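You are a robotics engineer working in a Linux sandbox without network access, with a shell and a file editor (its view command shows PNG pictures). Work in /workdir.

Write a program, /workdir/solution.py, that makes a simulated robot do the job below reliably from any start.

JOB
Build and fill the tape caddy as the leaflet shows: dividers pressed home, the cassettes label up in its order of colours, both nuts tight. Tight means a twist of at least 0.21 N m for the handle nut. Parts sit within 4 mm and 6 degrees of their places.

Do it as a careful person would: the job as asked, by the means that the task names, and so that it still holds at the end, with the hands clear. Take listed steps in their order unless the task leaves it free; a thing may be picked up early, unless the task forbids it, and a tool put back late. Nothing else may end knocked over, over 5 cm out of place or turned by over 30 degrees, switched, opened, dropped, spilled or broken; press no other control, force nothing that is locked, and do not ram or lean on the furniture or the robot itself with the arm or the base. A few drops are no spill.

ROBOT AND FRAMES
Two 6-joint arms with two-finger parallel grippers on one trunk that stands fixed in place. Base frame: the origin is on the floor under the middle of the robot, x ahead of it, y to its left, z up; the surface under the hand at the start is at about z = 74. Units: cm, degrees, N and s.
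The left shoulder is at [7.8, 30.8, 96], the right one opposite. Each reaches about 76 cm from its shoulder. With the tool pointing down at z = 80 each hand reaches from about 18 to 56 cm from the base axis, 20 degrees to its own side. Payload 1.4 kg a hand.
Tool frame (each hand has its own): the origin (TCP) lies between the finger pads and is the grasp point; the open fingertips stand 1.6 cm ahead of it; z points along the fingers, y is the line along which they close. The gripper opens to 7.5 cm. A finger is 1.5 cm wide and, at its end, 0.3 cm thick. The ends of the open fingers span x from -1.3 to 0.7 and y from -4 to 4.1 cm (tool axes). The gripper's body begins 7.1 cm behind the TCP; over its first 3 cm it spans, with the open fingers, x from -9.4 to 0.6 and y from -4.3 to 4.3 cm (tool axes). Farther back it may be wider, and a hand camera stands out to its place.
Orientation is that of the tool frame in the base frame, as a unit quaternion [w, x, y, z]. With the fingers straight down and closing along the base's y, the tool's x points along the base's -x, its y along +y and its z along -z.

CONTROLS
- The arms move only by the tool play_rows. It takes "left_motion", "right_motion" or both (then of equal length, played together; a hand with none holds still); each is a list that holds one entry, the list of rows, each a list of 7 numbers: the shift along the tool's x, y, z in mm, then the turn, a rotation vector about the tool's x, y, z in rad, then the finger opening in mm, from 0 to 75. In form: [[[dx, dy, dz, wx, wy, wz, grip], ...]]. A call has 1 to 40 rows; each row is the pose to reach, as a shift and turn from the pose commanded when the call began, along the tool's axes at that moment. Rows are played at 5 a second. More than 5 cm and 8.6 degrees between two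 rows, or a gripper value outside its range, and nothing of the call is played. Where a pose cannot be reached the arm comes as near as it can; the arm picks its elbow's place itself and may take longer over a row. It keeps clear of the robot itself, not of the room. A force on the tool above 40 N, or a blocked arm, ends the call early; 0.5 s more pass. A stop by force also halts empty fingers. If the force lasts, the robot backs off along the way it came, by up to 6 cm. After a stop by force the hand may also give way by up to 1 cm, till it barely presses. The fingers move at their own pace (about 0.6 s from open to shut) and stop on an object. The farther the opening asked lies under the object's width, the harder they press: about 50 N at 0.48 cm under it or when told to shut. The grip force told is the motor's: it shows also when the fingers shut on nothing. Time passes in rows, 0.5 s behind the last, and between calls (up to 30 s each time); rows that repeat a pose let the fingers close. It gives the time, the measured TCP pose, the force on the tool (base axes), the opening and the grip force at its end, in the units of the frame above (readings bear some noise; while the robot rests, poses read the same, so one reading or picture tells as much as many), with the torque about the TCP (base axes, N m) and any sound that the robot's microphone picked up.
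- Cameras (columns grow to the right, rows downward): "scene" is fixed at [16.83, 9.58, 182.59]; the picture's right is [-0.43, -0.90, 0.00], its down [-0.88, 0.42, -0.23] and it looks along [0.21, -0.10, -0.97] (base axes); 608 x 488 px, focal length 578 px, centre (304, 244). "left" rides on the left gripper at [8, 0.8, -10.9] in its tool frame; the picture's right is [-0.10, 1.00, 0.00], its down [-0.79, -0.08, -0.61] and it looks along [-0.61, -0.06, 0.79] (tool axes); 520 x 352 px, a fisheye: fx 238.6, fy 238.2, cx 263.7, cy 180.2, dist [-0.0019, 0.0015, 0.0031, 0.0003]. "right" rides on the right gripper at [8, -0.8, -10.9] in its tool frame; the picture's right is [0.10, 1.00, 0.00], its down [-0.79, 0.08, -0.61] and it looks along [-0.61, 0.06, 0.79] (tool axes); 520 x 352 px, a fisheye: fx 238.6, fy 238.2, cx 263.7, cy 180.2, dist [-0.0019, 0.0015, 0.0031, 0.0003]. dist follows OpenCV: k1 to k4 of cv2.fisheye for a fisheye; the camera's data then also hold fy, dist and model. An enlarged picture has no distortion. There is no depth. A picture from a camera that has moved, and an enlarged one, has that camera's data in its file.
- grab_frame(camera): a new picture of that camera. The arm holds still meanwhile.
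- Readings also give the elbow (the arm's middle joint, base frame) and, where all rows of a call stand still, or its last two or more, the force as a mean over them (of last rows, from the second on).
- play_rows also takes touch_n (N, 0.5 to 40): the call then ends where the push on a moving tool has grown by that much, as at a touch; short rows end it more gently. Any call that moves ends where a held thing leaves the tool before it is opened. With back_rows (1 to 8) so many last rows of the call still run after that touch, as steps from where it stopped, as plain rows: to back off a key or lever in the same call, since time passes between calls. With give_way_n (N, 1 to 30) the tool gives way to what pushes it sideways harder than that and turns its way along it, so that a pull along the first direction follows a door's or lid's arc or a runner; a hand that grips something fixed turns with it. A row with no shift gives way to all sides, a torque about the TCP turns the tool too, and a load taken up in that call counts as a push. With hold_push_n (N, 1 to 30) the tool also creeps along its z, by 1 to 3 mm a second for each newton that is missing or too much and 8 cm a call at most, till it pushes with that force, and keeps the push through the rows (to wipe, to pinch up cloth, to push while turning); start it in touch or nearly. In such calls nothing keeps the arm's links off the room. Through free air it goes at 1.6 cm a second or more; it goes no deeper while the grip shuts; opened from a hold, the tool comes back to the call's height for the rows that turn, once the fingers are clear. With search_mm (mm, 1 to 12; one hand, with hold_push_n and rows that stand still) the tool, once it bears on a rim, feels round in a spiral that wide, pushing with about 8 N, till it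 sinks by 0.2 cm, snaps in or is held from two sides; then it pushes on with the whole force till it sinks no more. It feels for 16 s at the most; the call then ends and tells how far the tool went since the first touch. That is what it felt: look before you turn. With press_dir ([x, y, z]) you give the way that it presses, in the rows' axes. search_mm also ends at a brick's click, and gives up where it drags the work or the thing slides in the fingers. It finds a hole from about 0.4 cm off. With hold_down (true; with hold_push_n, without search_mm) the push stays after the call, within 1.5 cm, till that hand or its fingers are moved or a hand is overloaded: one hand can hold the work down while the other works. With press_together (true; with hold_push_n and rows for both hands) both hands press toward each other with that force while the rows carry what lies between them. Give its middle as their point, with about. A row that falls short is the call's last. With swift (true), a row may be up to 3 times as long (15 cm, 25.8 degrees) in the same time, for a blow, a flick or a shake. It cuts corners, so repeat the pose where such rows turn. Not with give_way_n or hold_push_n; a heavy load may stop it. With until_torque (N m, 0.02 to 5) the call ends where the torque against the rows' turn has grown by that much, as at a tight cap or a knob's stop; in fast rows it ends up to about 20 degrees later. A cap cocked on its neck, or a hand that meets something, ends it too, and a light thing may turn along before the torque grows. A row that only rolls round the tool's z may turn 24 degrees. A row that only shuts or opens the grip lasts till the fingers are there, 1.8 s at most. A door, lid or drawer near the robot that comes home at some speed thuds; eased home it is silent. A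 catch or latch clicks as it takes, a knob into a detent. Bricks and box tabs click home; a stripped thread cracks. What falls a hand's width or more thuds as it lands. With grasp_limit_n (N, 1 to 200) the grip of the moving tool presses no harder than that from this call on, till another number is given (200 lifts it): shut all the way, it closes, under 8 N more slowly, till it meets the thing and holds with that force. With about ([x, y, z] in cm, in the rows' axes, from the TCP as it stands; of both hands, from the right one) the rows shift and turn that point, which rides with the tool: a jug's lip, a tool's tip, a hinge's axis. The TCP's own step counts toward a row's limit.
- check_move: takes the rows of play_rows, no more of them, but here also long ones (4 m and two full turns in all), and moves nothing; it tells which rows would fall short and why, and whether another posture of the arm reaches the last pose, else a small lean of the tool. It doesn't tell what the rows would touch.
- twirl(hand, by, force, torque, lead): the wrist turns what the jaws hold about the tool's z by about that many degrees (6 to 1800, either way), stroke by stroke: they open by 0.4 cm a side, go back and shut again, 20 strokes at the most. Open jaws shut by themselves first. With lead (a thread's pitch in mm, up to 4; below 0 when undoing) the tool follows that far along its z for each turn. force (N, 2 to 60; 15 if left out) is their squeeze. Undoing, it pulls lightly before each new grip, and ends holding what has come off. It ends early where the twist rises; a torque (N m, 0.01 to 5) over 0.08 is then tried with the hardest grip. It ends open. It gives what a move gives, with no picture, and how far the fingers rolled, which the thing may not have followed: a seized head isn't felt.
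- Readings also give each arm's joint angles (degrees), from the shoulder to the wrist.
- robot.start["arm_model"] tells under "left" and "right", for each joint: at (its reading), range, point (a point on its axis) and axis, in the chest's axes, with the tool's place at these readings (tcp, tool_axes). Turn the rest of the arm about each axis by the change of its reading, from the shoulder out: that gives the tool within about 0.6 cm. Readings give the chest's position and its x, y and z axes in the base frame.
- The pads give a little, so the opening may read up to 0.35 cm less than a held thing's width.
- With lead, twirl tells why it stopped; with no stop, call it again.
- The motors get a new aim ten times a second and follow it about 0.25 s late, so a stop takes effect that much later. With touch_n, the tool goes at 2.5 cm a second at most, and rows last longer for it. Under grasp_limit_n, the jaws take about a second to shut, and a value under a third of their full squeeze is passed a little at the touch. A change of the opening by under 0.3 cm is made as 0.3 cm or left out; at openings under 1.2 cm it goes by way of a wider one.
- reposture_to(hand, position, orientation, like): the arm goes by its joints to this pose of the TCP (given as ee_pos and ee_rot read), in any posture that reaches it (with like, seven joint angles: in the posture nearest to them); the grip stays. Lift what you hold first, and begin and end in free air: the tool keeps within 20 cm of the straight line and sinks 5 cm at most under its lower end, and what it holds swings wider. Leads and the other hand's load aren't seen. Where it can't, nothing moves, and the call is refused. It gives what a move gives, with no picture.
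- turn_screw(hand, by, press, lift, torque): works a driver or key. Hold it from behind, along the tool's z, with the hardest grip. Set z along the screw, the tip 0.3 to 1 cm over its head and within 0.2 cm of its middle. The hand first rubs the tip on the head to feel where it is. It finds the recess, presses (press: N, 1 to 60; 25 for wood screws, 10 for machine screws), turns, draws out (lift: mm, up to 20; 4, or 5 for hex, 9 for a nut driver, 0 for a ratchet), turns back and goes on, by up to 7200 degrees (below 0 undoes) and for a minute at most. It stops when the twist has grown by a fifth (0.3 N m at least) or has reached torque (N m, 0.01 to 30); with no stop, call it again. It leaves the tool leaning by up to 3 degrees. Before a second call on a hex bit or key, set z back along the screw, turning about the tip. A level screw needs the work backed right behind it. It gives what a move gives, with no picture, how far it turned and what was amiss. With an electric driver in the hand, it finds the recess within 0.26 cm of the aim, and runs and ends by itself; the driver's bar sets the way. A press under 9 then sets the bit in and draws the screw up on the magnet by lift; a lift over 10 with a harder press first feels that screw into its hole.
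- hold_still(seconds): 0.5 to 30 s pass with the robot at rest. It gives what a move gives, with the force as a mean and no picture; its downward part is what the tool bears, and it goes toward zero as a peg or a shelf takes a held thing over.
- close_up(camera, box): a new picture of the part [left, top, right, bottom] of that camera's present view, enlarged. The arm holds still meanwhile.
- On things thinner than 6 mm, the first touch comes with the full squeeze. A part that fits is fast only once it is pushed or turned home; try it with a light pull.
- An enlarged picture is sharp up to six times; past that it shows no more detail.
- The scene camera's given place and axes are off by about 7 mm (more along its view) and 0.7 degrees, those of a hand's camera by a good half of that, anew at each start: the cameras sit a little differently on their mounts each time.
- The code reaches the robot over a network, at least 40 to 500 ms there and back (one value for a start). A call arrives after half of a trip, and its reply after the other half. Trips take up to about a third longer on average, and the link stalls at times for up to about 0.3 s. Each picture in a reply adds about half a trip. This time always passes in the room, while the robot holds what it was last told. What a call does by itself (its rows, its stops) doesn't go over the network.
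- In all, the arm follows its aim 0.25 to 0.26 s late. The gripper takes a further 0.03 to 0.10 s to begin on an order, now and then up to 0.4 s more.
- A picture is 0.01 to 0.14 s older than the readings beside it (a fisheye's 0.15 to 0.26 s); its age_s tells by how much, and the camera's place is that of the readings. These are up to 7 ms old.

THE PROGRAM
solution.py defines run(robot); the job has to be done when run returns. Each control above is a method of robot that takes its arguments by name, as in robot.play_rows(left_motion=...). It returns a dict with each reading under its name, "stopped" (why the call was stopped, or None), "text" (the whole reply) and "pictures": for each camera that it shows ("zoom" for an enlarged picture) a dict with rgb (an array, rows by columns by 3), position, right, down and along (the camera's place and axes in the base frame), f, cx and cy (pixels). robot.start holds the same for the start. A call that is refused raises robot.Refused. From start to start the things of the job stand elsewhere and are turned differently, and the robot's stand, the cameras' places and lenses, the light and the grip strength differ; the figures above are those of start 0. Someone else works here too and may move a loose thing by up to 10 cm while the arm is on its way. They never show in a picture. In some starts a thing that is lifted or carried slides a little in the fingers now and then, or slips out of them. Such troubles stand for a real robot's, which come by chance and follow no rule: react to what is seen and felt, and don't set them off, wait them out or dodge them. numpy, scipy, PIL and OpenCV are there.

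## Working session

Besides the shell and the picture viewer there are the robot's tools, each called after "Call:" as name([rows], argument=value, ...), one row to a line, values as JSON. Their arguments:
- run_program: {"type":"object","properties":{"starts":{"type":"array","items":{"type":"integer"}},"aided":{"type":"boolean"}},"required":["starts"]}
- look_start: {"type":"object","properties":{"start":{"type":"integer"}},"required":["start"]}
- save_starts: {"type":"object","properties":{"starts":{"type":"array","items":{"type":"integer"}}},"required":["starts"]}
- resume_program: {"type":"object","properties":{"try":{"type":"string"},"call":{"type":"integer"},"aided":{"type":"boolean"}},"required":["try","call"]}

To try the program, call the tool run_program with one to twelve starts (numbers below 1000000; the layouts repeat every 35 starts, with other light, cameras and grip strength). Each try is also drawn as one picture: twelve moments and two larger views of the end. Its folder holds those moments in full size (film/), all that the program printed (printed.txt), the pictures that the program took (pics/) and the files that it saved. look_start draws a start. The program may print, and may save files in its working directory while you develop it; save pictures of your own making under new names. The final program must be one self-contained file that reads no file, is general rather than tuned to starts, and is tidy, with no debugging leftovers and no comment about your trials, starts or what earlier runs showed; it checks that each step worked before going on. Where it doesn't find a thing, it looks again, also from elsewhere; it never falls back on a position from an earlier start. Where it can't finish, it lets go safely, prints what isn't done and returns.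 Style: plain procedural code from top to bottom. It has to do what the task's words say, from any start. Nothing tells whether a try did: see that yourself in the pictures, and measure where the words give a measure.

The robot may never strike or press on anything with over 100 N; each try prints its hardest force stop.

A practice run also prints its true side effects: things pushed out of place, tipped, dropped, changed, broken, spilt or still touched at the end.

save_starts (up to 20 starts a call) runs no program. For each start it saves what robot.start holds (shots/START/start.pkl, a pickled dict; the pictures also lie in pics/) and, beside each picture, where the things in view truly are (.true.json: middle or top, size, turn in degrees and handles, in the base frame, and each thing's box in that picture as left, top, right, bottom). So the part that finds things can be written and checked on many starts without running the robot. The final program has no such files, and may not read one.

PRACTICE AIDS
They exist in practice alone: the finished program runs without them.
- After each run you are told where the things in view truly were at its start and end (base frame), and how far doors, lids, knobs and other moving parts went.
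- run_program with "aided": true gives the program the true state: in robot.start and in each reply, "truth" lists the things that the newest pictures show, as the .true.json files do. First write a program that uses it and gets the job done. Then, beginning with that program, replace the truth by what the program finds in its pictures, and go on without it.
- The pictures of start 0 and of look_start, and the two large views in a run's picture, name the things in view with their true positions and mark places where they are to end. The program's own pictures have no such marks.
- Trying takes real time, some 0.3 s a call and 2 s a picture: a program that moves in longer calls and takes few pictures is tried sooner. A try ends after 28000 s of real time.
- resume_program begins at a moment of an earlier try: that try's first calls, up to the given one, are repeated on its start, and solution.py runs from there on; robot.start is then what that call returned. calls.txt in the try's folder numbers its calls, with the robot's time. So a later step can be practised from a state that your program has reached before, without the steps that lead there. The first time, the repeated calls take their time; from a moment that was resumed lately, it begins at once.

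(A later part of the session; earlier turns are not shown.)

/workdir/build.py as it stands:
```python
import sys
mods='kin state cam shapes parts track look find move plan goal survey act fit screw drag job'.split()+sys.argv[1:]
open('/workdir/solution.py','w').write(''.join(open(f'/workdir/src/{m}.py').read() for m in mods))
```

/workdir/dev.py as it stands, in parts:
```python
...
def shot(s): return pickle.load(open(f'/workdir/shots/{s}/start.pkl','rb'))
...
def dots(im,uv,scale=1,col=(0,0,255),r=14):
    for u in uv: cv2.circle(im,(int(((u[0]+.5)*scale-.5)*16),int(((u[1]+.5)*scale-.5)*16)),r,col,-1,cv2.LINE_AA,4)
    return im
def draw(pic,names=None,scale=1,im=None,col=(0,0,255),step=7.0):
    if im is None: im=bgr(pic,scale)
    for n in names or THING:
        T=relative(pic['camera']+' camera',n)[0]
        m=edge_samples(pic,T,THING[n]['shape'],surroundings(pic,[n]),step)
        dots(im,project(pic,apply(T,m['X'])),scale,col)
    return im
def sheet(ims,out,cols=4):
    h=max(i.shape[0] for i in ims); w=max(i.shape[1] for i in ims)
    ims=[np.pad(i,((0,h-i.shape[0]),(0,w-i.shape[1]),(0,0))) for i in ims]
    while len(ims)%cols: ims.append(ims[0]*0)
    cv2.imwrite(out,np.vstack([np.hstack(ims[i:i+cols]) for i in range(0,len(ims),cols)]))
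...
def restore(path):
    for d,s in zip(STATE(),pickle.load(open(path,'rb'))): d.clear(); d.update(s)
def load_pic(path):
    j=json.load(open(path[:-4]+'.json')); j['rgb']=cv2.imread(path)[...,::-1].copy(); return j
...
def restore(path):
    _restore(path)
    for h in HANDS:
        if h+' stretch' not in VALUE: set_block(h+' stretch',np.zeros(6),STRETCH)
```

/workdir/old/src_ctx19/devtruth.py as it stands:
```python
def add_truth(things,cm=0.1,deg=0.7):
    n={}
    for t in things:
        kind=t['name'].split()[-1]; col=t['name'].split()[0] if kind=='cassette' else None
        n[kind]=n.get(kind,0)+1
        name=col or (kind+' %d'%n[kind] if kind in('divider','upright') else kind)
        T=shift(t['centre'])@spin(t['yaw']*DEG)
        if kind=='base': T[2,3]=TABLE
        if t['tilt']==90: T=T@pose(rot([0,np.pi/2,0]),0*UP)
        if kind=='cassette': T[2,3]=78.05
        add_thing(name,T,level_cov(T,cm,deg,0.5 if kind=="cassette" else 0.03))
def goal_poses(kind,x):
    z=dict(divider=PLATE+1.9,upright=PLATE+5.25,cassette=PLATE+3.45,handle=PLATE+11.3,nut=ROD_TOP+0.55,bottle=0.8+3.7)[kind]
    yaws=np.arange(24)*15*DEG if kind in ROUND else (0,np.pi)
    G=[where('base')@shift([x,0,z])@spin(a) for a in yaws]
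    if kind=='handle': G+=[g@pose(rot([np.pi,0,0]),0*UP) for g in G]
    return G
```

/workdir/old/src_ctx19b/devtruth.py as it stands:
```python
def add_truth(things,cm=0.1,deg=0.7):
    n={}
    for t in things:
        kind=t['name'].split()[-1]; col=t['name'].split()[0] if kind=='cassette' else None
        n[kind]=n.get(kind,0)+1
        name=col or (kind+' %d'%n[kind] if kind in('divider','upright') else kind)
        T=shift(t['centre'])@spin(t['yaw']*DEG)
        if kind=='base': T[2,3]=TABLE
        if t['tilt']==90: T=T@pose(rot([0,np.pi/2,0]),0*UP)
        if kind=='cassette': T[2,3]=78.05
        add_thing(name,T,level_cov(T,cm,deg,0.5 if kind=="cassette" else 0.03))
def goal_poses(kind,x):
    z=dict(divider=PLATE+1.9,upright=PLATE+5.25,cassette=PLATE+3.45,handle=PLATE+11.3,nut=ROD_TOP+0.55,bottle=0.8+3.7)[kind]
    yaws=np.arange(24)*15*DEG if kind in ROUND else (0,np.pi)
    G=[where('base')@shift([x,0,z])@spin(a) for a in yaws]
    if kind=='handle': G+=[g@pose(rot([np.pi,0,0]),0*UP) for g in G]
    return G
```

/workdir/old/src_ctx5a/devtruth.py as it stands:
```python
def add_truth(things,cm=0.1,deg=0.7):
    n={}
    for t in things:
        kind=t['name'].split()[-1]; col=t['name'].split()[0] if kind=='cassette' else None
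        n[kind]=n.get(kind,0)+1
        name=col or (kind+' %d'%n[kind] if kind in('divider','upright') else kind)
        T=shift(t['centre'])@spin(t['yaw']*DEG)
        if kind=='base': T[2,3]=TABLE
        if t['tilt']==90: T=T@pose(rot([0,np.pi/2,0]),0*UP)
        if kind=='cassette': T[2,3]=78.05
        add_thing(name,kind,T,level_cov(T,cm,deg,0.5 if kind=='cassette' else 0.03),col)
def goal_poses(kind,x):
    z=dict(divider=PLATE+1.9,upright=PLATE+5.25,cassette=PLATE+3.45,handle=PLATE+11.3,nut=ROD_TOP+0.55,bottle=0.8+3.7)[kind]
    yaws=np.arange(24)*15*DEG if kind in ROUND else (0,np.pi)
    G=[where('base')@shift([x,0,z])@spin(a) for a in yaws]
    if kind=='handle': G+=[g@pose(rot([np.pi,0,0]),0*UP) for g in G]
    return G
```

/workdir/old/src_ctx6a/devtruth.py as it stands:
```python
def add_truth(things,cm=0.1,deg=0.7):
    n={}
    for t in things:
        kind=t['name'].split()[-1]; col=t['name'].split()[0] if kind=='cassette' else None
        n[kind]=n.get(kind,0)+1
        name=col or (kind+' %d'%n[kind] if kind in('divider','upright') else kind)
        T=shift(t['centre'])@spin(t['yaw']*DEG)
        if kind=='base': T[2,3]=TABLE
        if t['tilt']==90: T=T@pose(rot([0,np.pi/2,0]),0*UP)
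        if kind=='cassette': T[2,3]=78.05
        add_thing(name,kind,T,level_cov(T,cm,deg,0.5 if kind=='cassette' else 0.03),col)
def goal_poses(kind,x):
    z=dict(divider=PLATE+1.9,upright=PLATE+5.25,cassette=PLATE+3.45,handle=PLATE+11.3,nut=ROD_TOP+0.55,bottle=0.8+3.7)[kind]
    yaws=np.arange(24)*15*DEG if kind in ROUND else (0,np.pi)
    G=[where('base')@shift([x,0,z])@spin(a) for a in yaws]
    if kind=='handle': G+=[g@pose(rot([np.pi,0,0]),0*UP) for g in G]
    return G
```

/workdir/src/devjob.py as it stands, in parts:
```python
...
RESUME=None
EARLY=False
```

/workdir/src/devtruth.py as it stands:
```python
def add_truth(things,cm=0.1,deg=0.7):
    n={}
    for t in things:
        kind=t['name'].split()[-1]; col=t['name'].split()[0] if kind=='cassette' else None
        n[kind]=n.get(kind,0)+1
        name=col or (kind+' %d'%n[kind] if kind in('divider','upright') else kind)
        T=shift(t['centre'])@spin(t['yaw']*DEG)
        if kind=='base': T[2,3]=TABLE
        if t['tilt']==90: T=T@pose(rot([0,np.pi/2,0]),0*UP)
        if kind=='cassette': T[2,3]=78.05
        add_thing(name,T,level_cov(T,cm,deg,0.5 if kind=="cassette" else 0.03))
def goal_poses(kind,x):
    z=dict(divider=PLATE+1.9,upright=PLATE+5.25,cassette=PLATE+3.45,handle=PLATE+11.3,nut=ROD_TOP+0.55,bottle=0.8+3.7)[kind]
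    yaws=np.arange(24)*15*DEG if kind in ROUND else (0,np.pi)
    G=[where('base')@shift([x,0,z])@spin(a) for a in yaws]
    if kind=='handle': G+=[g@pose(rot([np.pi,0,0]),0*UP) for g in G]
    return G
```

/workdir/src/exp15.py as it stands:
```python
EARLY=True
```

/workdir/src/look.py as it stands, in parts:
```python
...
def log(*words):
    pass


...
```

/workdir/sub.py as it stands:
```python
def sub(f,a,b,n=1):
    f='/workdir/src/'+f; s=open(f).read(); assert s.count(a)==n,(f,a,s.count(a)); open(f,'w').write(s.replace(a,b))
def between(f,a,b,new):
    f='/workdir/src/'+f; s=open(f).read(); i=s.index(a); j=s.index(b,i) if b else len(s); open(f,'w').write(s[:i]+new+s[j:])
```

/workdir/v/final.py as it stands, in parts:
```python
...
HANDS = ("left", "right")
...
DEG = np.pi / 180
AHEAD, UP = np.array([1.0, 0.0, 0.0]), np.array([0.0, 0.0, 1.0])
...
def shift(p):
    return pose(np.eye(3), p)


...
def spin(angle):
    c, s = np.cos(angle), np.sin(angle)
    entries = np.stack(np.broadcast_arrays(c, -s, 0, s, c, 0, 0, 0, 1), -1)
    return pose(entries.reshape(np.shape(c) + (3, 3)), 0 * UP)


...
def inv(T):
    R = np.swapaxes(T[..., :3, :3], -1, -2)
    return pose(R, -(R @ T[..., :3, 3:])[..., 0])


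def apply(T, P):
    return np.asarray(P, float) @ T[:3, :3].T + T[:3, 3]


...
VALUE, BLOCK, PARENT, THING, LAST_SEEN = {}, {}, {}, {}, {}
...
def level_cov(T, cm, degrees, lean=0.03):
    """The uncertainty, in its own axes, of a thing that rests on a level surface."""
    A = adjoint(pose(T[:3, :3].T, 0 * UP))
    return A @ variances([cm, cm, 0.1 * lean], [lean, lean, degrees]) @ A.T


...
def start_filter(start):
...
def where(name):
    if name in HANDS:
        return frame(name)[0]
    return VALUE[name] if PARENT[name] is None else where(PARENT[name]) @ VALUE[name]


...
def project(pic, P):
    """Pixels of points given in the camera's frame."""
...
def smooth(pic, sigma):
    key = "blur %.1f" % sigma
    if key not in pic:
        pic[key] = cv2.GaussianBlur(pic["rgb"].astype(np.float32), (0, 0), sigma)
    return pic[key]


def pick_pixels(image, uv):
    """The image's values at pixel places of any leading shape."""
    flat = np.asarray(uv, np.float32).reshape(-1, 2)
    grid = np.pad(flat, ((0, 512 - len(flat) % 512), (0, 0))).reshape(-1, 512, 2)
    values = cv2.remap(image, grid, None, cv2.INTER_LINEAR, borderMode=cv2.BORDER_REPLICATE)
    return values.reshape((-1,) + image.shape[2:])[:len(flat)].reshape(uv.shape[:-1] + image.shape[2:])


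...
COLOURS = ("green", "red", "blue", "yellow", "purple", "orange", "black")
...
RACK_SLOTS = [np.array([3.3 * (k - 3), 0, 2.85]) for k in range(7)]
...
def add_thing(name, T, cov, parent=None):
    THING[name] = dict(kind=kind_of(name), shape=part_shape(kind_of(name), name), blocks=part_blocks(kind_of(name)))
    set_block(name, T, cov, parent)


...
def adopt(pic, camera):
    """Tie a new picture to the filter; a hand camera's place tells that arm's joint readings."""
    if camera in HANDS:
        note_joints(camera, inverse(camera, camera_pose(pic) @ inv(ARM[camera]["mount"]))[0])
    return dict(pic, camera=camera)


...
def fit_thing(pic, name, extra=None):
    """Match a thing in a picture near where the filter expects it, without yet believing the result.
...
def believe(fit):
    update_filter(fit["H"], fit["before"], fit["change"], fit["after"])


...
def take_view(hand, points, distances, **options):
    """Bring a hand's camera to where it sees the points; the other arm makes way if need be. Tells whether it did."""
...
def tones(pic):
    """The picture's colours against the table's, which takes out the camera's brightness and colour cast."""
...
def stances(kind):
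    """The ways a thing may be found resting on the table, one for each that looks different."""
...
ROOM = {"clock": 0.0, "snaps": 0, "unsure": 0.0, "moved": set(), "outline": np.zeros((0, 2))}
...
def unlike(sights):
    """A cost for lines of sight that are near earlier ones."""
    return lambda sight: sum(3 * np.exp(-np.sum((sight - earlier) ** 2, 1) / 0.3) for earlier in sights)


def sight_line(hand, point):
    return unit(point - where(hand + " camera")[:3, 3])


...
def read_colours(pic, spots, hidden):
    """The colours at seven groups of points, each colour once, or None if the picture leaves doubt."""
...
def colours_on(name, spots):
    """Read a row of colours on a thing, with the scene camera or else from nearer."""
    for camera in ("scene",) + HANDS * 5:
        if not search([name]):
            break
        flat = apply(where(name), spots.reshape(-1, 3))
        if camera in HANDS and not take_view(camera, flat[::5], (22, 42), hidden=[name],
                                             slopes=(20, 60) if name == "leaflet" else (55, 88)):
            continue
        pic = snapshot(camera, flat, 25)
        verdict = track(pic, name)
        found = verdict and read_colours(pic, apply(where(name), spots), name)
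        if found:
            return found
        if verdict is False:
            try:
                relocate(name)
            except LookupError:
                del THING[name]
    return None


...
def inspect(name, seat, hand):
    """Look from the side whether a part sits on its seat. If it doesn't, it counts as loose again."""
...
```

```bash
cd /workdir && export OMP_NUM_THREADS=1 OPENBLAS_NUM_THREADS=1 && cat > t_glare.py <<'E'
from dev import *
import dev
start_filter(shot(1021))
ROOM.update(lens=shot(1021)['pictures']['scene'])
patch = np.array([(x, side * y, 0) for x in (-0.3, 0, 0.3) for y in (3.8, 4.3, 4.8) for side in (-1, 1)])
spots=np.array([slot + 3.45 * UP + patch for slot in RACK_SLOTS])
ims=[];out=[]
for n in (119,122,126,129,133,136):
    pic=adopt(load_pic(f'runs/057_start327/pics/{n}_zoom.png'),'left')
    best=None
    for dx in (-2,0,2):
      for dy in (-2,-1,0,1,2):
        T=shift([40.3+dx,39.8+dy,0])@spin(-87*DEG)@stances('rack')[0]
        add_thing('rack',T,level_cov(T,1.0,4,1.0))
        f=fit_thing(pic,'rack')
        if best is None or f['share']>best[0]: best=(f['share'],T)
    add_thing('rack',best[1],level_cov(best[1],1.0,4,1.0)); believe(fit_thing(pic,'rack'))
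    print(n,'share',best[0],pic['position'])
    S=apply(where('rack'),spots)
    print(read_colours(pic,S,'rack'))
    uv=project(pic,apply(inv(where('left camera')),S))
    print(np.median(pick_pixels(tones(pic),uv),1).T); print(np.median(pick_pixels(smooth(pic,.8),uv),1).T.round(), ROOM['left tint'])
    ims.append(dots(draw(pic,['rack']),uv.reshape(-1,2),col=(255,0,255),r=10))
sheet(ims,'v/glare.png',3)
E
python t_glare.py
```

```text
119 share 0.8583765112262521 [31.81, 31.04, 106.85]
colours rack ['purple', 'red', 'black', 'yellow', 'green', 'orange', 'blue'] [0.142 0.264 0.667 0.662 2.24  2.658 1.612] [3.131 2.89  2.351 2.511 3.734 2.604 2.648]
None
[[ 0.584  1.154  0.227  0.322 -0.049  0.405  0.112]
 [ 0.575 -0.11  -0.061 -0.737 -0.276 -0.171  0.25 ]
 [-0.363 -0.552 -0.535  0.287  0.121  0.205  0.158]]
[[170. 251.  98. 255. 165. 255. 188.]
 [122. 100. 102. 239. 207. 222. 213.]
 [201.  81.  86. 101. 161. 181. 247.]] [135.792 177.66  161.991]
122 share 0.9162011173184358 [20.51, 38.33, 110.64]
colours rack ['purple', 'red', 'black', 'yellow', 'green', 'orange', 'blue'] [0.5   0.676 1.327 1.866 2.    2.762 1.322] [3.032 3.074 2.259 2.393 3.646 2.402 2.815]
None
[[ 0.562  1.183  0.328  0.275 -0.01   0.392  0.067]
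 [ 0.52  -0.133 -0.028 -0.162 -0.278 -0.147  0.3  ]
 [-0.577 -0.699 -0.271  0.329  0.204  0.212  0.066]]
[[137. 227. 160. 255. 179. 255. 171.]
 [100.  89. 159. 255. 226. 227. 201.]
 [157.  70. 146. 202. 169. 186. 241.]] [136.511 181.621 164.164]
126 share 0.9215384615384615 [21.35, 29.42, 112.42]
colours rack ['purple', 'red', 'black', 'yellow', 'green', 'orange', 'blue'] [0.181 0.218 0.549 1.508 1.545 2.719 1.281] [3.167 2.99  2.227 2.522 3.735 2.365 2.849]
None
[[ 0.59   1.168  0.27   0.268 -0.078  0.39   0.049]
 [ 0.58  -0.09  -0.048 -0.376 -0.339 -0.173  0.312]
 [-0.462 -0.592 -0.597  0.329  0.189  0.207  0.056]]
[[153. 240.  94. 247. 155. 247. 161.]
 [109.  95.  94. 247. 215. 219. 193.]
 [182.  77.  81. 151. 145. 173. 233.]] [133.208 175.972 158.628]
129 share 0.9019963702359347 [21.3, 34.83, 109.46]
colours rack ['purple', 'red', 'black', 'yellow', 'green', 'orange', 'blue'] [0.342 0.488 0.876 1.922 1.949 2.785 1.345] [3.006 3.113 2.201 2.17  3.635 2.335 2.78 ]
None
[[ 0.558  1.203  0.312  0.271 -0.018  0.386  0.076]
 [ 0.527 -0.135 -0.054 -0.138 -0.28  -0.148  0.292]
 [-0.552 -0.672 -0.593  0.323  0.198  0.206  0.066]]
[[131. 225.  95. 239. 166. 238. 161.]
 [ 96.  85.  93. 238. 211. 213. 189.]
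 [152.  67.  79. 192. 157. 174. 225.]] [129.04  170.975 154.817]
133 share 0.9092592592592592 [20.18, 32.86, 111.87]
colours rack ['purple', 'red', 'black', 'yellow', 'green', 'orange', 'blue'] [0.24  0.266 0.891 1.906 2.004 2.754 1.35 ] [3.175 3.002 2.206 2.291 3.63  2.484 2.763]
None
[[ 0.592  1.172  0.309  0.272 -0.006  0.392  0.079]
 [ 0.582 -0.094 -0.06  -0.145 -0.273 -0.152  0.299]
 [-0.423 -0.573 -0.556  0.336  0.21   0.216  0.078]]
[[162. 253. 105. 255. 179. 255. 173.]
 [116.  99. 102. 255. 226. 227. 202.]
 [193.  80.  87. 204. 169. 186. 241.]] [135.938 180.331 162.483]
136 share 0.7851239669421488 [22.62, 27.61, 112.68]
colours rack ['red', 'black', 'yellow', 'green', 'orange', 'blue', 'purple'] [0.449 0.446 1.918 0.52  2.757 1.135 3.586] [2.662 2.225 1.918 4.267 1.982 2.688 2.518]
None
[[ 1.079  0.268  0.282 -0.216  0.367  0.067 -0.016]
 [-0.076 -0.044 -0.116 -0.521 -0.201  0.349  0.006]
 [-0.523 -0.526  0.273  0.147  0.189 -0.043 -0.142]]
[[255. 110. 255. 134. 255. 150. 122.]
 [112. 111. 255. 224. 234. 187. 166.]
 [ 94.  99. 209. 121. 177. 246. 155.]] [143.642 192.297 177.909]
```

```bash
cd /workdir && cat runs/057_start*/calls.txt | cut -d' ' -f4- | sort | uniq -c | sort -rn | head; cat ev.sh ok.sh; cat src/screw.py; grep -n -i "slip\|LOST\|log(\"[A-Z]" src/act.py src/move.py src/fit.py src/job.py src/drag.py | cut -c1-190
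```

```text
  10809 play_rows
   3979 close_up
   1296 grab_frame
    240 hold_still
     19 reposture_to
for d in "$@"; do echo "== $d"; grep -E "SETBACK|BLOCKED|LOST|FAILED|LEFT|CRASH|ODD|ANCHOR|ADRIFT|NO ROUTE|SHIFTED|RELOCATE|confirm|ASIDE|SHUT|not workable|ORDER|STROKE|DRAG|HOOK|FLIP [^d]" runs/$d/log.txt | grep -v "'heard': 'snap'" | sed "s/; the commanded pose is now the measured one//; s/ORDER \['green', 'red', 'blue', 'yellow', 'purple', 'orange', 'black'\]/ORDER ok/" | cut -c1-150; done
for d in "$@"; do echo "$d done=$(grep -c 'DONE' runs/$d/log.txt) snaps=$(grep 'FITTED divider' runs/$d/log.txt | awk '{printf $7}') twist=$(grep -B40 'DONE nut' runs/$d/log.txt | awk '/twist/{t=$5} /DONE nut/{printf t" "}') $(cat runs/$d/printed.txt | head -3)"; done


# ---------------------------------------------------------------- screwing a nut down

NUT_HOME, LEAD, STRIDE, TIGHT = PLATE + 12.85, 0.125, 10 * DEG, 0.36


def best_stroke(name, whim):
    """The hand, the grasp and the angles from and to which a nut on its rod is turned farthest in one go."""
    G, _, cost = grasps("nut")
    some = np.flatnonzero(G[:, 2, 2] < -0.3)
    G, cost, turns = G[some], cost[some] + whim * RANDOM.random(len(some)), np.arange(0, -72, -1) * STRIDE
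    home = where("base") @ shift([VALUE[name][0, 3], 0, NUT_HOME])
    T, boxes, best = (home @ spin(turns[:36]) @ G[:, None]).reshape(-1, 4, 4), obstacles([name]), (0, None)
    for hand in HANDS:
        crowd = np.where(np.minimum(solve(hand, T)[1], solve(hand, up(1.5) @ T)[1]) > 4, 0, np.inf)
        crowd[crowd == 0] = crowd_cost(hand, T[crowd == 0], np.full(np.sum(crowd == 0), 4.0), [np.eye(4)], boxes)
        for most, worth in ((0.38, 1.0), (0.6, 0.6)):
            free, run = np.tile(crowd.reshape(-1, 36) < most, 2), np.zeros((len(G), 72))
            for k in range(1, 72):
                run[:, k] = (run[:, k - 1] + 1) * (free[:, k] & free[:, k - 1])
            score = worth * np.minimum(run, 20) / (cost + 0.5 * (1 + G[:, 2, 2]))[:, None]
            g, k = np.unravel_index(np.argmax(score), score.shape)
            if score[g, k] > best[0]:
                best = (score[g, k], (hand, G[g], turns[k] + min(run[g, k], 24) * STRIDE, turns[k]))
    return best[1]


def swing(hand, centre, angle):
    """Turn the tool about the plumb line through a point. While the fingers are shut, it sinks with the thread."""
    slope = LEAD / (2 * np.pi) * (ARM[hand]["grip"] == 0)
    angles = np.linspace(0, angle, int(abs(angle) / (7 * DEG)) + 2)
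    return follow(hand, [up(slope * a) @ about(centre, a) @ where(hand) for a in angles[1:]])


def run_down(hand, centre, angle, starting):
    """Turn a nut with a light grip; while its thread has yet to take, keep it pressed on the rod."""
    set_grip(hand, 0, grasp_limit_n=18)
    if starting:
        push(hand, ARM[hand]["joints"], apply(inv(where(hand)), centre), 3.0)
    swing(hand, centre, angle)
    if starting:
        play(hand, [forward(hand, ARM[hand]["joints"])[0]] * 2)


def wrench(hand, centre, span):
    """Turn a nut on in small steps with the hardest grip, unless it proves free.
    Gives the highest twist felt, in N m, and the angle turned."""
    set_grip(hand, 0, grasp_limit_n=200)
    peak, turned = 0.0, 0.0
    while peak < TIGHT and turned < min(span, (9 if peak < 0.12 else 70) * DEG):
        reply = swing(hand, centre, -2.5 * DEG)
        twist = reply[hand + "_wrist_torque"][2] + np.cross(where(hand)[:3, 3] - centre, ARM[hand]["force"])[2] / 100
        peak, turned = max(peak, twist), turned + 2.5 * DEG
        log("twist", twist, ARM[hand]["force"], reply.get("heard"))
    return peak, turned


def tighten(name, whim):
    """Run a nut that sits on its rod down, stroke by stroke, and pull it tight. Tells whether it is."""
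    stroke = best_stroke(name, whim)
    if stroke is None:
        return False
    hand, G, first, last = stroke
    tips, tight, pulls = np.array([(0, s * 2.3, 1.5) for s in (-1, 1)]), False, 0

    def tool(angle):
        return where("base") @ shift(VALUE[name][:3, 3]) @ spin(angle) @ G

    ARM[hand]["grip"], planned, top = 46.0, tool(first), VALUE[name][2, 3]
    hover = up(hover_height(hand, planned, 1.5)) @ planned
    log("STROKE", hand, (first - last) / DEG, G[2, 2], G[:3, 3])
    sweep = [solve_exactly(hand, tool(angle)) for angle in np.linspace(first, last, 5)]
    if not approach(hand, solve_exactly(hand, hover), sweep):
        return False
    settle(hand, hover, tips, 0.25)
    for turns in np.arange(0, 12, (first - last) / (2 * np.pi)):
        loosen(name, variances([0.01, 0.01, 0.08], 0.1))
        loosen("base", slack("base", 0.03, 0.1))
        if look(hand, ["base"], corners_of(name), 200)["base"] is False and not in_place("base"):
            break
        gone, height = look(hand, [name], border=20)[name] is False, VALUE[name][2, 3]
        log("NUT", turns, VALUE[name][:3, 3], where("base")[:3, 3])
        idle = height > max(top - LEAD * (turns - 3) / 2, NUT_HOME + 0.3)
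        if gone or idle or np.linalg.norm((tool(first) - planned)[:2, 3]) > 1:
            break
        settle(hand, tool(first), tips, 0.13)
        centre, peak, turned = where(name)[:3, 3], 0, 0
        if height < NUT_HOME + 0.22:
            peak, turned = wrench(hand, centre, first - last)
            pulls += peak > 0.28
            tight = peak > TIGHT or pulls > 2
        if peak < 0.2:
            run_down(hand, centre, last - first + turned, height > SEAT["nut"] - 0.2)
        set_grip(hand, 4.6)
        if tight:
            break
        sink(hand, -0.5)
        swing(hand, centre, first - last if peak < 0.2 else turned)
        take_in(LINK["robot"].hold_still(seconds=0.5))
    rise(hand, hover_height(hand, where(hand), 2.5))
    if not tight and VALUE[name][2, 3] > SEAT["nut"] - 0.4 and not ROOM["moved"]:
        inspect(name, VALUE[name], hand)
    return tight
src/act.py:47:    log("settled", _, miss, ARM[hand]["force"])
src/act.py:76:    log("LOST", name)
src/act.py:81:            log("REOPEN", hand, ARM[hand]["gap"])
src/act.py:92:        log("SHIFTED", name)
src/act.py:102:    lost = [name for name in gone if name not in FIXTURES and PARENT[name] not in shifted
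src/act.py:104:    for name in lost:
src/act.py:106:    return not (lost or shifted)
src/act.py:149:            log("not workable")
src/act.py:155:            log("BLOCKED on pick", level, lag(hand), a["force"])
src/act.py:168:    log("gripped", name, ARM[hand]["gap"], width)
src/act.py:224:        log("not workable")
src/act.py:231:        log("put", where(name)[2, 3] - goal[2, 3], lag(hand), ARM[hand]["force"])
src/move.py:224:        log("ADRIFT", hand)
src/move.py:301:        log("NO ROUTE", hand)
src/move.py:309:        log("ANCHOR", hand, trail(hand), a["force"])
src/move.py:312:        log("CAUGHT", hand, trail(hand), a["force"])
src/fit.py:49:        log("sighted", camera, "doubt %.3f" % doubt(name), offset(seat, relative("base", name)[0]) * [1, 1, 1, 57, 57, 57])
src/fit.py:61:        log("push", force, sunk, ARM[hand]["force"], reply.get("heard"))
src/fit.py:98:    log("inspected", name, pic["camera"], np.array(fits).ravel(), fit["count"], miss)
src/fit.py:139:    log("FITTED", name, ROOM["snaps"] - snaps, offset(seat, VALUE[name]) * [10, 10, 10, 57, 57, 57])
src/fit.py:178:            log("ASIDE", aside)
src/fit.py:189:        log("sink", lag(hand), ARM[hand]["force"], offset(seat, relative("base", name)[0]) * [10, 10, 10, 57, 57, 57])
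src/fit.py:207:            log("ASKEW")
src/fit.py:216:        log("BLOCKED", name, height_over(name, seat))
src/fit.py:235:        log("not workable")
src/job.py:40:        log("ASIDE PLAN", name, [(s[0], float(s[3]), s[4][:3, 3].round(1).tolist()) for s in steps])
src/job.py:101:            log("SHUT IN", name)
src/job.py:122:            log("PLAN", name, 0.0, [(s[0], float(s[3]), s[4][:3, 3].round(1).tolist()) for s in steps])
src/job.py:130:                log("SETBACK pick")
src/job.py:137:                log("SETBACK fit")
src/job.py:167:            log("DONE", name)
src/job.py:169:            log("FAILED", name)
src/drag.py:49:    log("DRAG", x, across, along, plan)
src/drag.py:86:        log("HOOK", name, pull, plan and (plan[0], plan[1][:3].round(2).tolist()))
```

```bash
cd /workdir && sed -n 55,108p src/act.py; sed -n 105,145p src/fit.py; grep -n "forget(" src/*.py; grep -n -A22 "^def take_in" src/move.py | cut -d- -f2-; cat final.py
```

```text
    return play(hand, line(command, goal, step) + [goal])


def workable(hand, T, path, name, opening):
    """Whether the arm can follow a path without the gripper or the arm touching other things."""
    there = np.array(path) @ T
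    q, room = solve(hand, there)
    balls = [place_balls(there, hand_balls(hand, round(opening, 1))), arm_balls(hand, q)[..., :5, :]]
    return room.min() > 0.3 and clearance(np.concatenate(balls, -2), obstacles([name])).min() > 0.03


def hover_height(hand, T, least):
    """The lowest height over a tool pose at which the hand is in free air, or the freest within reach."""
    heights = least + np.arange(0, 7, 0.75)
    room = solve(hand, up(heights) @ T)[1]
    gap = clearance(place_balls(up(heights) @ T, carried_balls(hand)), obstacles(), 1.5)
    return heights[np.argmax(np.where(np.minimum.accumulate(room) > 0.5, gap, -9))]


def forget(name):
    """A thing isn't where it was thought to be: from now on its place is unknown."""
    log("LOST", name)
    hand = PARENT[name]
    LAST_SEEN[name] = THING[name].get("fell from", where(name))[:3, 3] * [1, 1, 0] + TABLE * UP
    if hand in HANDS:
        if 0.25 < ARM[hand]["gap"] < THING[name]["width"]:  # The fingers have gone on to shut on something else.
            log("REOPEN", hand, ARM[hand]["gap"])
            set_grip(hand, THING[name]["width"])
        ARM[hand].update(held=None, grip=75.0)
    PARENT[name] = None
    ROOM["moved"].add(name)
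    del THING[name]


def in_place(name):
    """Ask the scene camera whether the base or the rack still stands where it did, and note it if not."""
    if look("scene", [name], border=40)[name] is False or not THING[name].get("in sight"):
        log("SHIFTED", name)
        ROOM["moved"].add(name)
    return name not in ROOM["moved"]


def check_things(camera, names, **options):
    """Look, and forget the parts that are gone. Tells whether all things are still where they were."""
    gone = [name for name, verdict in look(camera, names, ends=True, **options).items()
            if verdict is False and PARENT[name] in (None, "rack")]
    shifted = [name for name in FIXTURES if any(name in (n, PARENT[n]) for n in gone) and not in_place(name)]
    lost = [name for name in gone if name not in FIXTURES and PARENT[name] not in shifted
            and (name in names or PARENT[name] is None)]
    for name in lost:
        forget(name)
    return not (lost or shifted)


    keep(pic, [name])
    return max(fits)


def inspect(name, seat, hand):
    """Look from the side whether a part sits on its seat. If it doesn't, it counts as loose again."""
    sights, good, bad, length = [], 0, 0, where(name)[:3, np.argmax(SIZE[kind_of(name)][:2])]
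    for camera, distances in ((hand, (16, 28)), (other(hand), (18, 34)), (hand, (22, 36)), (other(hand), (24, 40))):
        if abs(good - bad) < 2 and take_view(camera, corners_of(name), distances, hidden=[name], slopes=(25, 55),
                                             liking=lambda sight: unlike(sights)(sight) + 5 * (sight @ length) ** 2):
            sights.append(sight_line(camera, where(name)[:3, 3]))
            if look(camera, ["base"], corners_of(name), 200)["base"] is False and not in_place("base"):
                relocate("base")
                continue
            seen = astray(snapshot(camera, corners_of(name), 20), name, seat)
            if seen:
                good += (seen[1] < 1) * (2 if seen[0] > 0.85 and seen[1] < 0.6 else 1)
                bad += seen[1] >= 1
    if bad > good:
        attach(name, None)
        loosen(name, variances(0.3, 4))
    return bad <= good


def finish(name, seat, snaps):
    """Press a divider home, let go of the part and check it. Tells whether it sits as it should."""
    hand, kind = PARENT[name], THING[name]["kind"]
    if kind == "divider" and ROOM["snaps"] == snaps:
        bear_down(hand, VALUE[name][:3, 3], range(8, 32, 4), 0.7)
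    play_left = variances([0.08, 0.08, 0.2], [1, 1, 30 if kind in ROUND else 0.8])
    let_go(name, "base", seat, play_left / 12 if ROOM["snaps"] > snaps else play_left)
    for _ in range(3):
        if kind == "divider" and ROOM["snaps"] == snaps and sight_in(name, seat, [hand]):
            press_top(hand, name, 48)
    log("FITTED", name, ROOM["snaps"] - snaps, offset(seat, VALUE[name]) * [10, 10, 10, 57, 57, 57])
    return kind == "nut" or kind == "divider" and ROOM["snaps"] > snaps or inspect(name, seat, hand)


def line_up(name, seat, height, off, tolerance):
    """Hold a part so high over its seat and so far off its line."""
    hand, T = PARENT[name], shift(off) @ tool_for(name, seat, height)
src/act.py:74:def forget(name):
src/act.py:105:        forget(name)
src/act.py:125:        forget(name)
src/drag.py:92:            forget(name)
src/exp14.py:11:                set_grip(hand,7); rise(hand,5); forget(name); return
src/exp20.py:26:        forget(name)
src/job.py:174:                forget(name)  # After a fall it may lie otherwise than it seemed to.
181:def take_in(reply):
    for hand in HANDS:
        note_joints(hand, inverse(hand, read_pose(reply, hand))[0])
        ARM[hand]["gap"] = reply[hand + "_finger_gap"]
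        ARM[hand]["force"] = np.array(reply.get(hand + "_mean force", reply[hand + "_force"]))
        ARM[hand]["leaning"] = any(hand in key and "leant" in key for key in reply)
        held = ARM[hand]["held"]
        if held and ARM[hand]["gap"] < THING[held]["width"] - 0.5:
            THING[held].setdefault("fell from", where(held))
    ROOM["clock"] = reply["clock"]
    ROOM["snaps"] += "snap" in str(reply.get("heard"))
    return reply


def holding(name):
    return name in THING and PARENT[name] in HANDS and "fell from" not in THING[name]


def cut_short(reply):
    return bool(reply["stopped"]) or any("reach" in key for key in reply)


def allowed(hand, T):
"""Build the tidy program: all modules, without the development hooks."""
import ast,sys
mods='kin state cam shapes parts track look find move plan goal survey act fit screw drag job'.split()
src=''.join(open(f'/workdir/src/{m}.py').read() for m in mods)
HOOKS=('log','keep','dump','checkpoint'); lines=src.split('\n'); gone=set()
for n in ast.walk(ast.parse(src)):
    if isinstance(n,ast.FunctionDef) and n.name in HOOKS: gone|=set(range(n.lineno-1,n.end_lineno+2))
    if isinstance(n,ast.Expr) and isinstance(n.value,ast.Call) and getattr(n.value.func,'id','') in HOOKS: gone|=set(range(n.lineno-1,n.end_lineno))
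src='\n'.join(l for i,l in enumerate(lines) if i not in gone)
for f in ast.walk(ast.parse(src)):
    if isinstance(f,ast.FunctionDef):
        st={n.id for n in ast.walk(f) if isinstance(n,ast.Name) and isinstance(n.ctx,ast.Store)}|{a.arg for a in f.args.args}
        ld={n.id for n in ast.walk(f) if isinstance(n,ast.Name) and isinstance(n.ctx,ast.Load)}
        if st-ld-{'_'}: print('unused in',f.name,st-ld-{'_'})
open(sys.argv[1] if len(sys.argv)>1 else '/workdir/solution.py','w').write(src)
```

```bash
cd /workdir && export OMP_NUM_THREADS=1 OPENBLAS_NUM_THREADS=1 && cat sub.py | head -20 && python - <<'E'
from sub import *
sub('survey.py','''    """Read a row of colours on a thing, with the scene camera or else from nearer."""
    for camera in ("scene",) + HANDS * 5:
''','''    """Read a row of colours on a thing, with the scene camera or else from nearer. As glare may bleach them, each
    further look is from another side."""
    sights = []
    for camera in ("scene",) + HANDS * 8:
''')
sub('survey.py','''        if camera in HANDS and not take_view(camera, flat[::5], (22, 42), hidden=[name],
                                             slopes=(20, 60) if name == "leaflet" else (55, 88)):
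            continue
''','''        slopes = (20, 60) if name == "leaflet" else (38 if sights else 55, 88)
        if camera in HANDS:
            if not take_view(camera, flat[::5], (22, 42), hidden=[name], slopes=slopes, liking=unlike(sights)):
                continue
            sights.append(sight_line(camera, flat.mean(0)))
''')
sub('act.py','''    if hand in HANDS:
        if 0.25 <''','''    if hand in HANDS:
        print("Slipped out of the fingers:", name)
        if 0.25 <''')
sub('screw.py','''        if tight:
            break
''','''        if tight:
            print("Tight at %.2f N m: %s" % (peak, name))
            break
''')
sub('fit.py','''    return kind == "nut" or kind == "divider" and ROOM["snaps"] > snaps or inspect(name, seat, hand)
''','''    if kind == "divider" and ROOM["snaps"] > snaps:
        print("Clicked home:", name)
        return True
    return kind == "nut" or inspect(name, seat, hand)
''')
E
sed -i 's/^EARLY=False/EARLY=True/' src/devjob.py && python build.py devrun devjob && sed -i 's/^EARLY=True/EARLY=False/' src/devjob.py && python final.py v/final.py && python lint.py v/final.py && diff old/solution_final_057.py v/final.py
```

```text
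def sub(f,a,b,n=1):
    f='/workdir/src/'+f; s=open(f).read(); assert s.count(a)==n,(f,a,s.count(a)); open(f,'w').write(s.replace(a,b))
def between(f,a,b,new):
    f='/workdir/src/'+f; s=open(f).read(); i=s.index(a); j=s.index(b,i) if b else len(s); open(f,'w').write(s[:i]+new+s[j:])
unused globals: []
long lines [] lines 3111
2162,2163c2162,2165
<     """Read a row of colours on a thing, with the scene camera or else from nearer."""
<     for camera in ("scene",) + HANDS * 5:
---
>     """Read a row of colours on a thing, with the scene camera or else from nearer. As glare may bleach them, each
>     further look is from another side."""
>     sights = []
>     for camera in ("scene",) + HANDS * 8:
2167,2169c2169,2173
<         if camera in HANDS and not take_view(camera, flat[::5], (22, 42), hidden=[name],
<                                              slopes=(20, 60) if name == "leaflet" else (55, 88)):
<             continue
---
>         slopes = (20, 60) if name == "leaflet" else (38 if sights else 55, 88)
>         if camera in HANDS:
>             if not take_view(camera, flat[::5], (22, 42), hidden=[name], slopes=slopes, liking=unlike(sights)):
>                 continue
>             sights.append(sight_line(camera, flat.mean(0)))
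2287a2292
>         print("Slipped out of the fingers:", name)
2581c2586,2589
<     return kind == "nut" or kind == "divider" and ROOM["snaps"] > snaps or inspect(name, seat, hand)
---
>     if kind == "divider" and ROOM["snaps"] > snaps:
>         print("Clicked home:", name)
>         return True
>     return kind == "nut" or inspect(name, seat, hand)
2794a2803
>             print("Tight at %.2f N m: %s" % (peak, name))
```

Call:
run_program(starts=[327])

```text
start 327: the program ran to its end; ended at 335 s after 144 calls; force stops 0; side effects: none; picture: runs/058_start327/film.png
truly, at the start (base frame, cm): caddy base middle [52.2, 7.9, 81.7], turned -88.0 degrees; caddy upright middle [56.0, -13.9, 79.2], turned 19.0 degrees; caddy upright middle [60.6, -40.6, 79.2], turned 163.0 degrees; caddy handle middle [37.5, 10.4, 74.8], turned 101.0 degrees; head cleaner bottle middle [48.5, -21.6, 77.7], turned 38.0 degrees; green cassette middle [40.5, 36.5, 78.0], turned -87.0 degrees; red cassette middle [40.0, 46.4, 78.0], turned -87.0 degrees; blue cassette middle [40.9, 29.9, 78.0], turned -87.0 degrees; yellow cassette middle [40.3, 39.8, 78.0], turned -87.0 degrees; purple cassette middle [39.8, 49.7, 78.0], turned -87.0 degrees; orange cassette middle [40.7, 33.2, 78.0], turned -87.0 degrees; black cassette middle [40.1, 43.1, 78.0], turned -87.0 degrees; tape divider middle [45.4, -28.1, 74.7], turned 81.0 degrees; tape divider middle [38.9, -36.3, 74.7], turned 57.0 degrees; tape divider middle [38.6, -19.0, 74.7], turned 91.0 degrees; tape divider middle [67.5, -24.2, 74.7], turned 10.0 degrees
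truly, at the end (base frame, cm): caddy base middle [52.2, 7.9, 81.7], turned -88.0 degrees; caddy upright middle [56.0, -13.9, 79.2], turned 19.0 degrees; caddy handle middle [37.5, 10.4, 74.8], turned 101.0 degrees; head cleaner bottle middle [48.5, -21.6, 77.7], turned 38.0 degrees; green cassette middle [40.5, 36.5, 78.0], turned -87.0 degrees; red cassette middle [40.0, 46.4, 78.0], turned -87.0 degrees; blue cassette middle [40.9, 29.9, 78.0], turned -87.0 degrees; yellow cassette middle [40.3, 39.8, 78.0], turned -87.0 degrees; purple cassette middle [39.8, 49.7, 78.0], turned -87.0 degrees; orange cassette middle [40.7, 33.2, 78.0], turned -87.0 degrees; black cassette middle [40.1, 43.1, 78.0], turned -87.0 degrees; tape divider middle [45.4, -28.1, 74.7], turned 81.0 degrees; tape divider middle [38.9, -36.3, 74.7], turned 57.0 degrees; tape divider middle [38.6, -19.0, 74.7], turned 91.0 degrees; tape divider middle [64.8, -11.0, 74.7], turned -36.0 degrees; tape divider middle [67.5, -24.2, 74.7], turned 10.0 degrees
```

```bash
cd /workdir && python final.py; grep -E "colours|ORDER|RELOCATE|marks rack|CRASH|ASIDE|track [a-z]* rack" runs/058_start327/log.txt | cut -c1-220; export OMP_NUM_THREADS=1; python - <<'E'
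from dev import *
import glob
restore(sorted(glob.glob('runs/058_start327/state*.pkl'))[0])
for n in THING: print(n,where(n)[:3,3].round(1),end='; ')
E
```

```text
[54 121s 8] marks rack [0.82 0.82 0.82 0.82 0.82]
[87 177s 23] colours leaflet ['green', 'red', 'blue', 'yellow', 'purple', 'orange', 'black'] [0.33 0.35 0.46 0.89 0.29 0.91 0.26] [4.18 3.55 2.77 2.29 3.15 2.83 2.36]
[88 177s 24] track scene rack share 0.585 586 surprise 2.82 [-2.95 -0.41  1.39  0.05  0.85  0.04] 
[88 177s 24] colours rack ['yellow', 'blue', 'green', 'red', 'orange', 'purple', 'black'] [2.83 3.23 2.68 3.18 4.71 3.16 1.82] [2.83 3.3  2.9  2.84 2.89 2.96 2.96]
[90 182s 24] track left rack share 0.837 576 surprise 2.85 [-0.1  -0.04 -0.01 -0.14  0.3   0.02] 
[90 182s 24] colours rack ['purple', 'red', 'black', 'yellow', 'green', 'orange', 'blue'] [0.26 0.51 1.01 1.17 0.59 2.34 0.2 ] [2.95 2.55 2.11 2.64 4.43 2.3  3.18]
[92 189s 24] track right rack share 0.908 567 surprise 0.527 [-0.06 -0.01 -0.02  0.07 -0.    0.  ] 
[92 189s 24] colours rack ['purple', 'red', 'black', 'yellow', 'green', 'orange', 'blue'] [0.39 0.41 0.63 1.36 0.19 2.9  0.74] [2.94 2.64 2.22 2.78 4.26 2.34 3.34]
[94 194s 25] track left rack share 0.909 541 surprise 1.17 [-0.   -0.09 -0.05 -0.07  0.01  0.13] 
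[94 194s 25] colours rack ['purple', 'red', 'black', 'yellow', 'green', 'orange', 'blue'] [0.58 1.79 0.5  1.83 1.52 1.78 0.8 ] [3.59 3.54 2.21 2.35 3.94 1.78 3.88]
[96 197s 25] track right rack share 0.92 641 surprise 5.96 [0.12 0.12 0.13 0.11 0.11 0.12] 
[96 197s 25] colours rack ['purple', 'red', 'black', 'yellow', 'green', 'orange', 'blue'] [0.53 0.42 0.58 1.74 0.24 2.26 0.29] [2.81 2.63 2.24 2.12 4.44 2.26 3.22]
[98 201s 25] track left rack share 0.872 603 surprise 1.41 [-0.07 -0.04  0.01 -0.01  0.19 -0.04] 
[98 201s 25] colours rack ['purple', 'red', 'black', 'yellow', 'green', 'orange', 'blue'] [1.47 1.43 1.28 1.61 0.54 1.94 0.44] [3.07 3.32 2.25 2.59 4.32 1.94 2.79]
[101 210s 25] track right rack share 0.907 734 surprise 2.13 [ 0.21  0.19  0.    0.18 -0.07 -0.2 ] 
[101 210s 25] colours rack ['purple', 'red', 'black', 'yellow', 'green', 'orange', 'blue'] [0.38 0.48 0.54 1.81 0.16 1.92 0.59] [2.89 2.6  2.25 1.86 4.4  1.92 3.28]
[103 215s 25] track left rack share 0.908 510 surprise 5 [ 0.18 -0.   -0.03  0.08 -0.15 -0.19] 
[103 215s 25] colours rack ['purple', 'red', 'black', 'yellow', 'green', 'orange', 'blue'] [0.19 0.42 0.56 0.67 1.64 1.68 0.72] [3.25 2.95 2.17 2.73 4.28 2.08 3.13]
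[103 215s 25] ORDER ['green', 'red', 'blue', 'yellow', 'purple', 'orange', 'black'] missing []
[103 215s 28] ASIDE PLAN nut 1 [('left', 2.9, [31.5, -9.0, 74.8])]
[107 232s 28] track scene rack share 0.419 31 surprise 0.131 [-0.    0.01 -0.   -0.    0.    0.04] 
[108 232s 29] track scene rack share 0.339 56 surprise 0.0071 [-0.    0.   -0.   -0.   -0.01  0.  ] 
[109 232s 30] track scene rack share 0.29 31 surprise 0.0305 [-0.01  0.01 -0.01 -0.01 -0.    0.02] 
[110 232s 31] track scene rack share 0.321 56 surprise 0.0184 [ 0.01 -0.01  0.01  0.   -0.    0.  ] 
[111 232s 41] RELOCATE rack scene 0 0.479 0.476 [-7.22  1.58 -0.04]
[114 256s 51] RELOCATE rack scene 1 0.37 0.361 [-9.6  -5.64 -0.06]
[116 269s 59] RELOCATE rack left 2 0.825 0.608 [-0.02 -0.09 -0.1 ]
[116 269s 60] ASIDE PLAN nut 1 [('left', 2.9, [31.5, -9.0, 74.8])]
[118 283s 61] track scene rack share 0.4 30 surprise 2.29 [-0.21  0.24 -0.01  0.02 -0.   -0.  ] 
[131 306s 63] track scene rack share 0.429 28 surprise 1.83 [ 0.22  0.08  0.02 -0.03 -0.02  0.06] 
base [51.   7.9 74. ]; leaflet [79.9  6.9 87.3]; rack [39.2 39.9 75.2]; upright 1 [ 54.8 -13.9  79.3]; divider 1 [ 37.3 -19.   74.7]; divider 2 [ 63.6 -11.1  74.7]; nut 1 [63.3  8.2 74.7]; nut 2 [53.5 29.4 74.7]; bottle [ 47.2 -21.9  77.7]; upright 2 [ 59.2 -41.1  79.2]; divider 3 [ 37.6 -36.6  74.7]; divider 4 [ 53.6 -28.8  74.7]; divider 5 [ 66.2 -24.6  74.7]; divider 6 [ 44.1 -28.4  74.7]; handle [36.4 10.4 74.8]; purple [38.7 49.7 78.1]; red [38.9 46.5 78.1]; black [39.1 43.2 78.1]; yellow [39.2 39.9 78.1]; green [39.4 36.6 78. ]; orange [39.6 33.3 78. ]; blue [39.8 30.  78. ]; 
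```

```bash
cd /workdir && export OMP_NUM_THREADS=1 OPENBLAS_NUM_THREADS=1 && python - <<'E'
from sub import *
between('survey.py','''                          for c in COLOURS] for t, s in zip(tone, seen)])''','''    return [COLOURS[k] for k in order] if sure''','''                          for c in COLOURS + ("table",)] for t, s in zip(tone, seen)])
    order = linear_sum_assignment(distance)[1]
    own = distance[range(7), order]
    worse = distance[:, order] - own[:, None]
    least_swap = (worse + worse.T)[np.triu_indices(7, 1)].min()
    log("colours", hidden, order, own, least_swap)
    sure = order.max() < 7 and own.max() < 2.5 and least_swap > 0.5
''')
E
ls runs/058_start327/pics | grep png | tr '\n' ' ' | cut -c700-1200; sed -i "s#^for n in (119.*#import glob\nfor n in [f'runs/057_start327/pics/{k}_zoom.png' for k in (119,136)]+[f for f in sorted(glob.glob('runs/058_start327/pics/*zoom.png')) if 105<int(f.split('/')[-1][:3])<135]:#; s#    pic=adopt(load_pic.*#    pic=load_pic(n); hand='left' if pic['position'][1]>15 else 'right'\n    if pic['position'][2]>150: continue\n    pic=adopt(pic,hand)#; s#where('left camera')#where(hand+' camera')#; /np.median(pick/d" t_glare.py && python t_glare.py 2>&1 | cut -c1-160
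```

```text
oom.png 107_zoom.png 109_zoom.png 110_zoom.png 113_zoom.png 115_zoom.png 118_zoom.png 120_zoom.png 122_zoom.png 126_zoom.png 128_zoom.png 133_zoom.png 134_zoom.png 135_zoom.png 136_zoom.png 138_zoom.png 142_zoom.png 145_left.png 147_zoom.png 149_zoom.png 151_zoom.png 156_zoom.png 160_zoom.png 162_zoom.png 164_zoom.png 173_zoom.png 
runs/057_start327/pics/119_zoom.png share 0.8583765112262521 [31.81, 31.04, 106.85]
colours rack [4 1 6 3 0 5 2] [0.142 0.264 0.667 0.662 2.24  2.658 1.612] 1.38
None
runs/057_start327/pics/136_zoom.png share 0.8690476190476191 [22.62, 27.61, 112.68]
colours rack [4 1 6 3 0 5 2] [0.153 0.47  0.45  1.919 0.523 2.712 1.097] 0.298
None
runs/058_start327/pics/106_zoom.png share 0.925 [38.88, -23.24, 96.02]
None
runs/058_start327/pics/109_zoom.png share 0.0 [43.79, 22.39, 93.14]
None
runs/058_start327/pics/113_zoom.png share 0.8365217391304348 [28.38, 37.43, 103.69]
colours rack [4 1 6 3 0 5 2] [0.255 0.509 1.02  1.166 0.591 2.339 0.206] 0.832
['purple', 'red', 'black', 'yellow', 'green', 'orange', 'blue']
runs/058_start327/pics/115_zoom.png share 0.9381625441696113 [37.51, 8.24, 107.82]
colours rack [4 1 6 3 0 5 2] [0.395 0.409 0.638 1.357 0.192 2.896 0.743] 0.213
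None
runs/058_start327/pics/118_zoom.png share 0.9053803339517625 [38.68, 55.24, 100.1]
colours rack [4 1 6 3 0 5 2] [0.578 1.793 0.51  1.832 0.846 1.711 0.783] 1.42
['purple', 'red', 'black', 'yellow', 'green', 'orange', 'blue']
runs/058_start327/pics/120_zoom.png share 0.9251170046801872 [21.54, 15.74, 105.84]
colours rack [4 1 6 3 0 5 2] [0.51  0.412 0.58  1.747 0.239 2.26  0.296] 0.591
['purple', 'red', 'black', 'yellow', 'green', 'orange', 'blue']
runs/058_start327/pics/122_zoom.png share 0.8659966499162479 [24.62, 56.13, 98.96]
colours rack [4 1 6 3 0 5 2] [1.47  1.432 1.27  1.606 0.54  1.933 0.444] 1.18
['purple', 'red', 'black', 'yellow', 'green', 'orange', 'blue']
runs/058_start327/pics/126_zoom.png share 0.9084699453551912 [49.63, 10.67, 109.04]
colours rack [4 1 6 3 0 5 2] [0.387 0.476 0.546 1.812 0.164 1.925 0.592] 0.935
['purple', 'red', 'black', 'yellow', 'green', 'orange', 'blue']
runs/058_start327/pics/128_zoom.png share 0.8882466281310212 [43.69, 46.0, 103.47]
colours rack [4 1 6 3 0 5 2] [0.194 0.418 0.562 0.673 1.634 1.65  0.717] 2.48
['purple', 'red', 'black', 'yellow', 'green', 'orange', 'blue']
```

```bash
cd /workdir && python final.py && python lint.py solution.py && python -c "import solution; print('ok')" && cp -r src old/src_ctx20 && cp solution.py old/solution_final_059.py && grep -n -A18 "^def read_colours" solution.py | cut -d- -f2-
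```

```text
unused globals: []
long lines [] lines 3114
ok
2146:def read_colours(pic, spots, hidden):
    """The colours at seven groups of points, each colour once, or None if the picture leaves doubt."""
    P = apply(inv(where(pic["camera"] + " camera")), spots)
    uv, dist = project(pic, P), np.linalg.norm(P, axis=-1)
    depth = cast(0 * UP, unit(P).reshape(-1, 3), surroundings(pic, [hidden]))[0].reshape(dist.shape)
    seen, tone = in_view(pic, uv, 3) & (depth > dist - 0.5), pick_pixels(tones(pic), uv)
    if seen.sum(1).min() < 3:
        return None
    distance = np.array([[np.median(np.linalg.norm((t[s] - TONE[c][0]) / TONE[c][1] * [1, 1, 0.5], axis=1))
                          for c in COLOURS + ("table",)] for t, s in zip(tone, seen)])
    order = linear_sum_assignment(distance)[1]
    own = distance[range(7), order]
    worse = distance[:, order] - own[:, None]
    least_swap = (worse + worse.T)[np.triu_indices(7, 1)].min()
    sure = order.max() < 7 and own.max() < 2.5 and least_swap > 0.5
    return [COLOURS[k] for k in order] if sure else None


def colours_on(name, spots):
```

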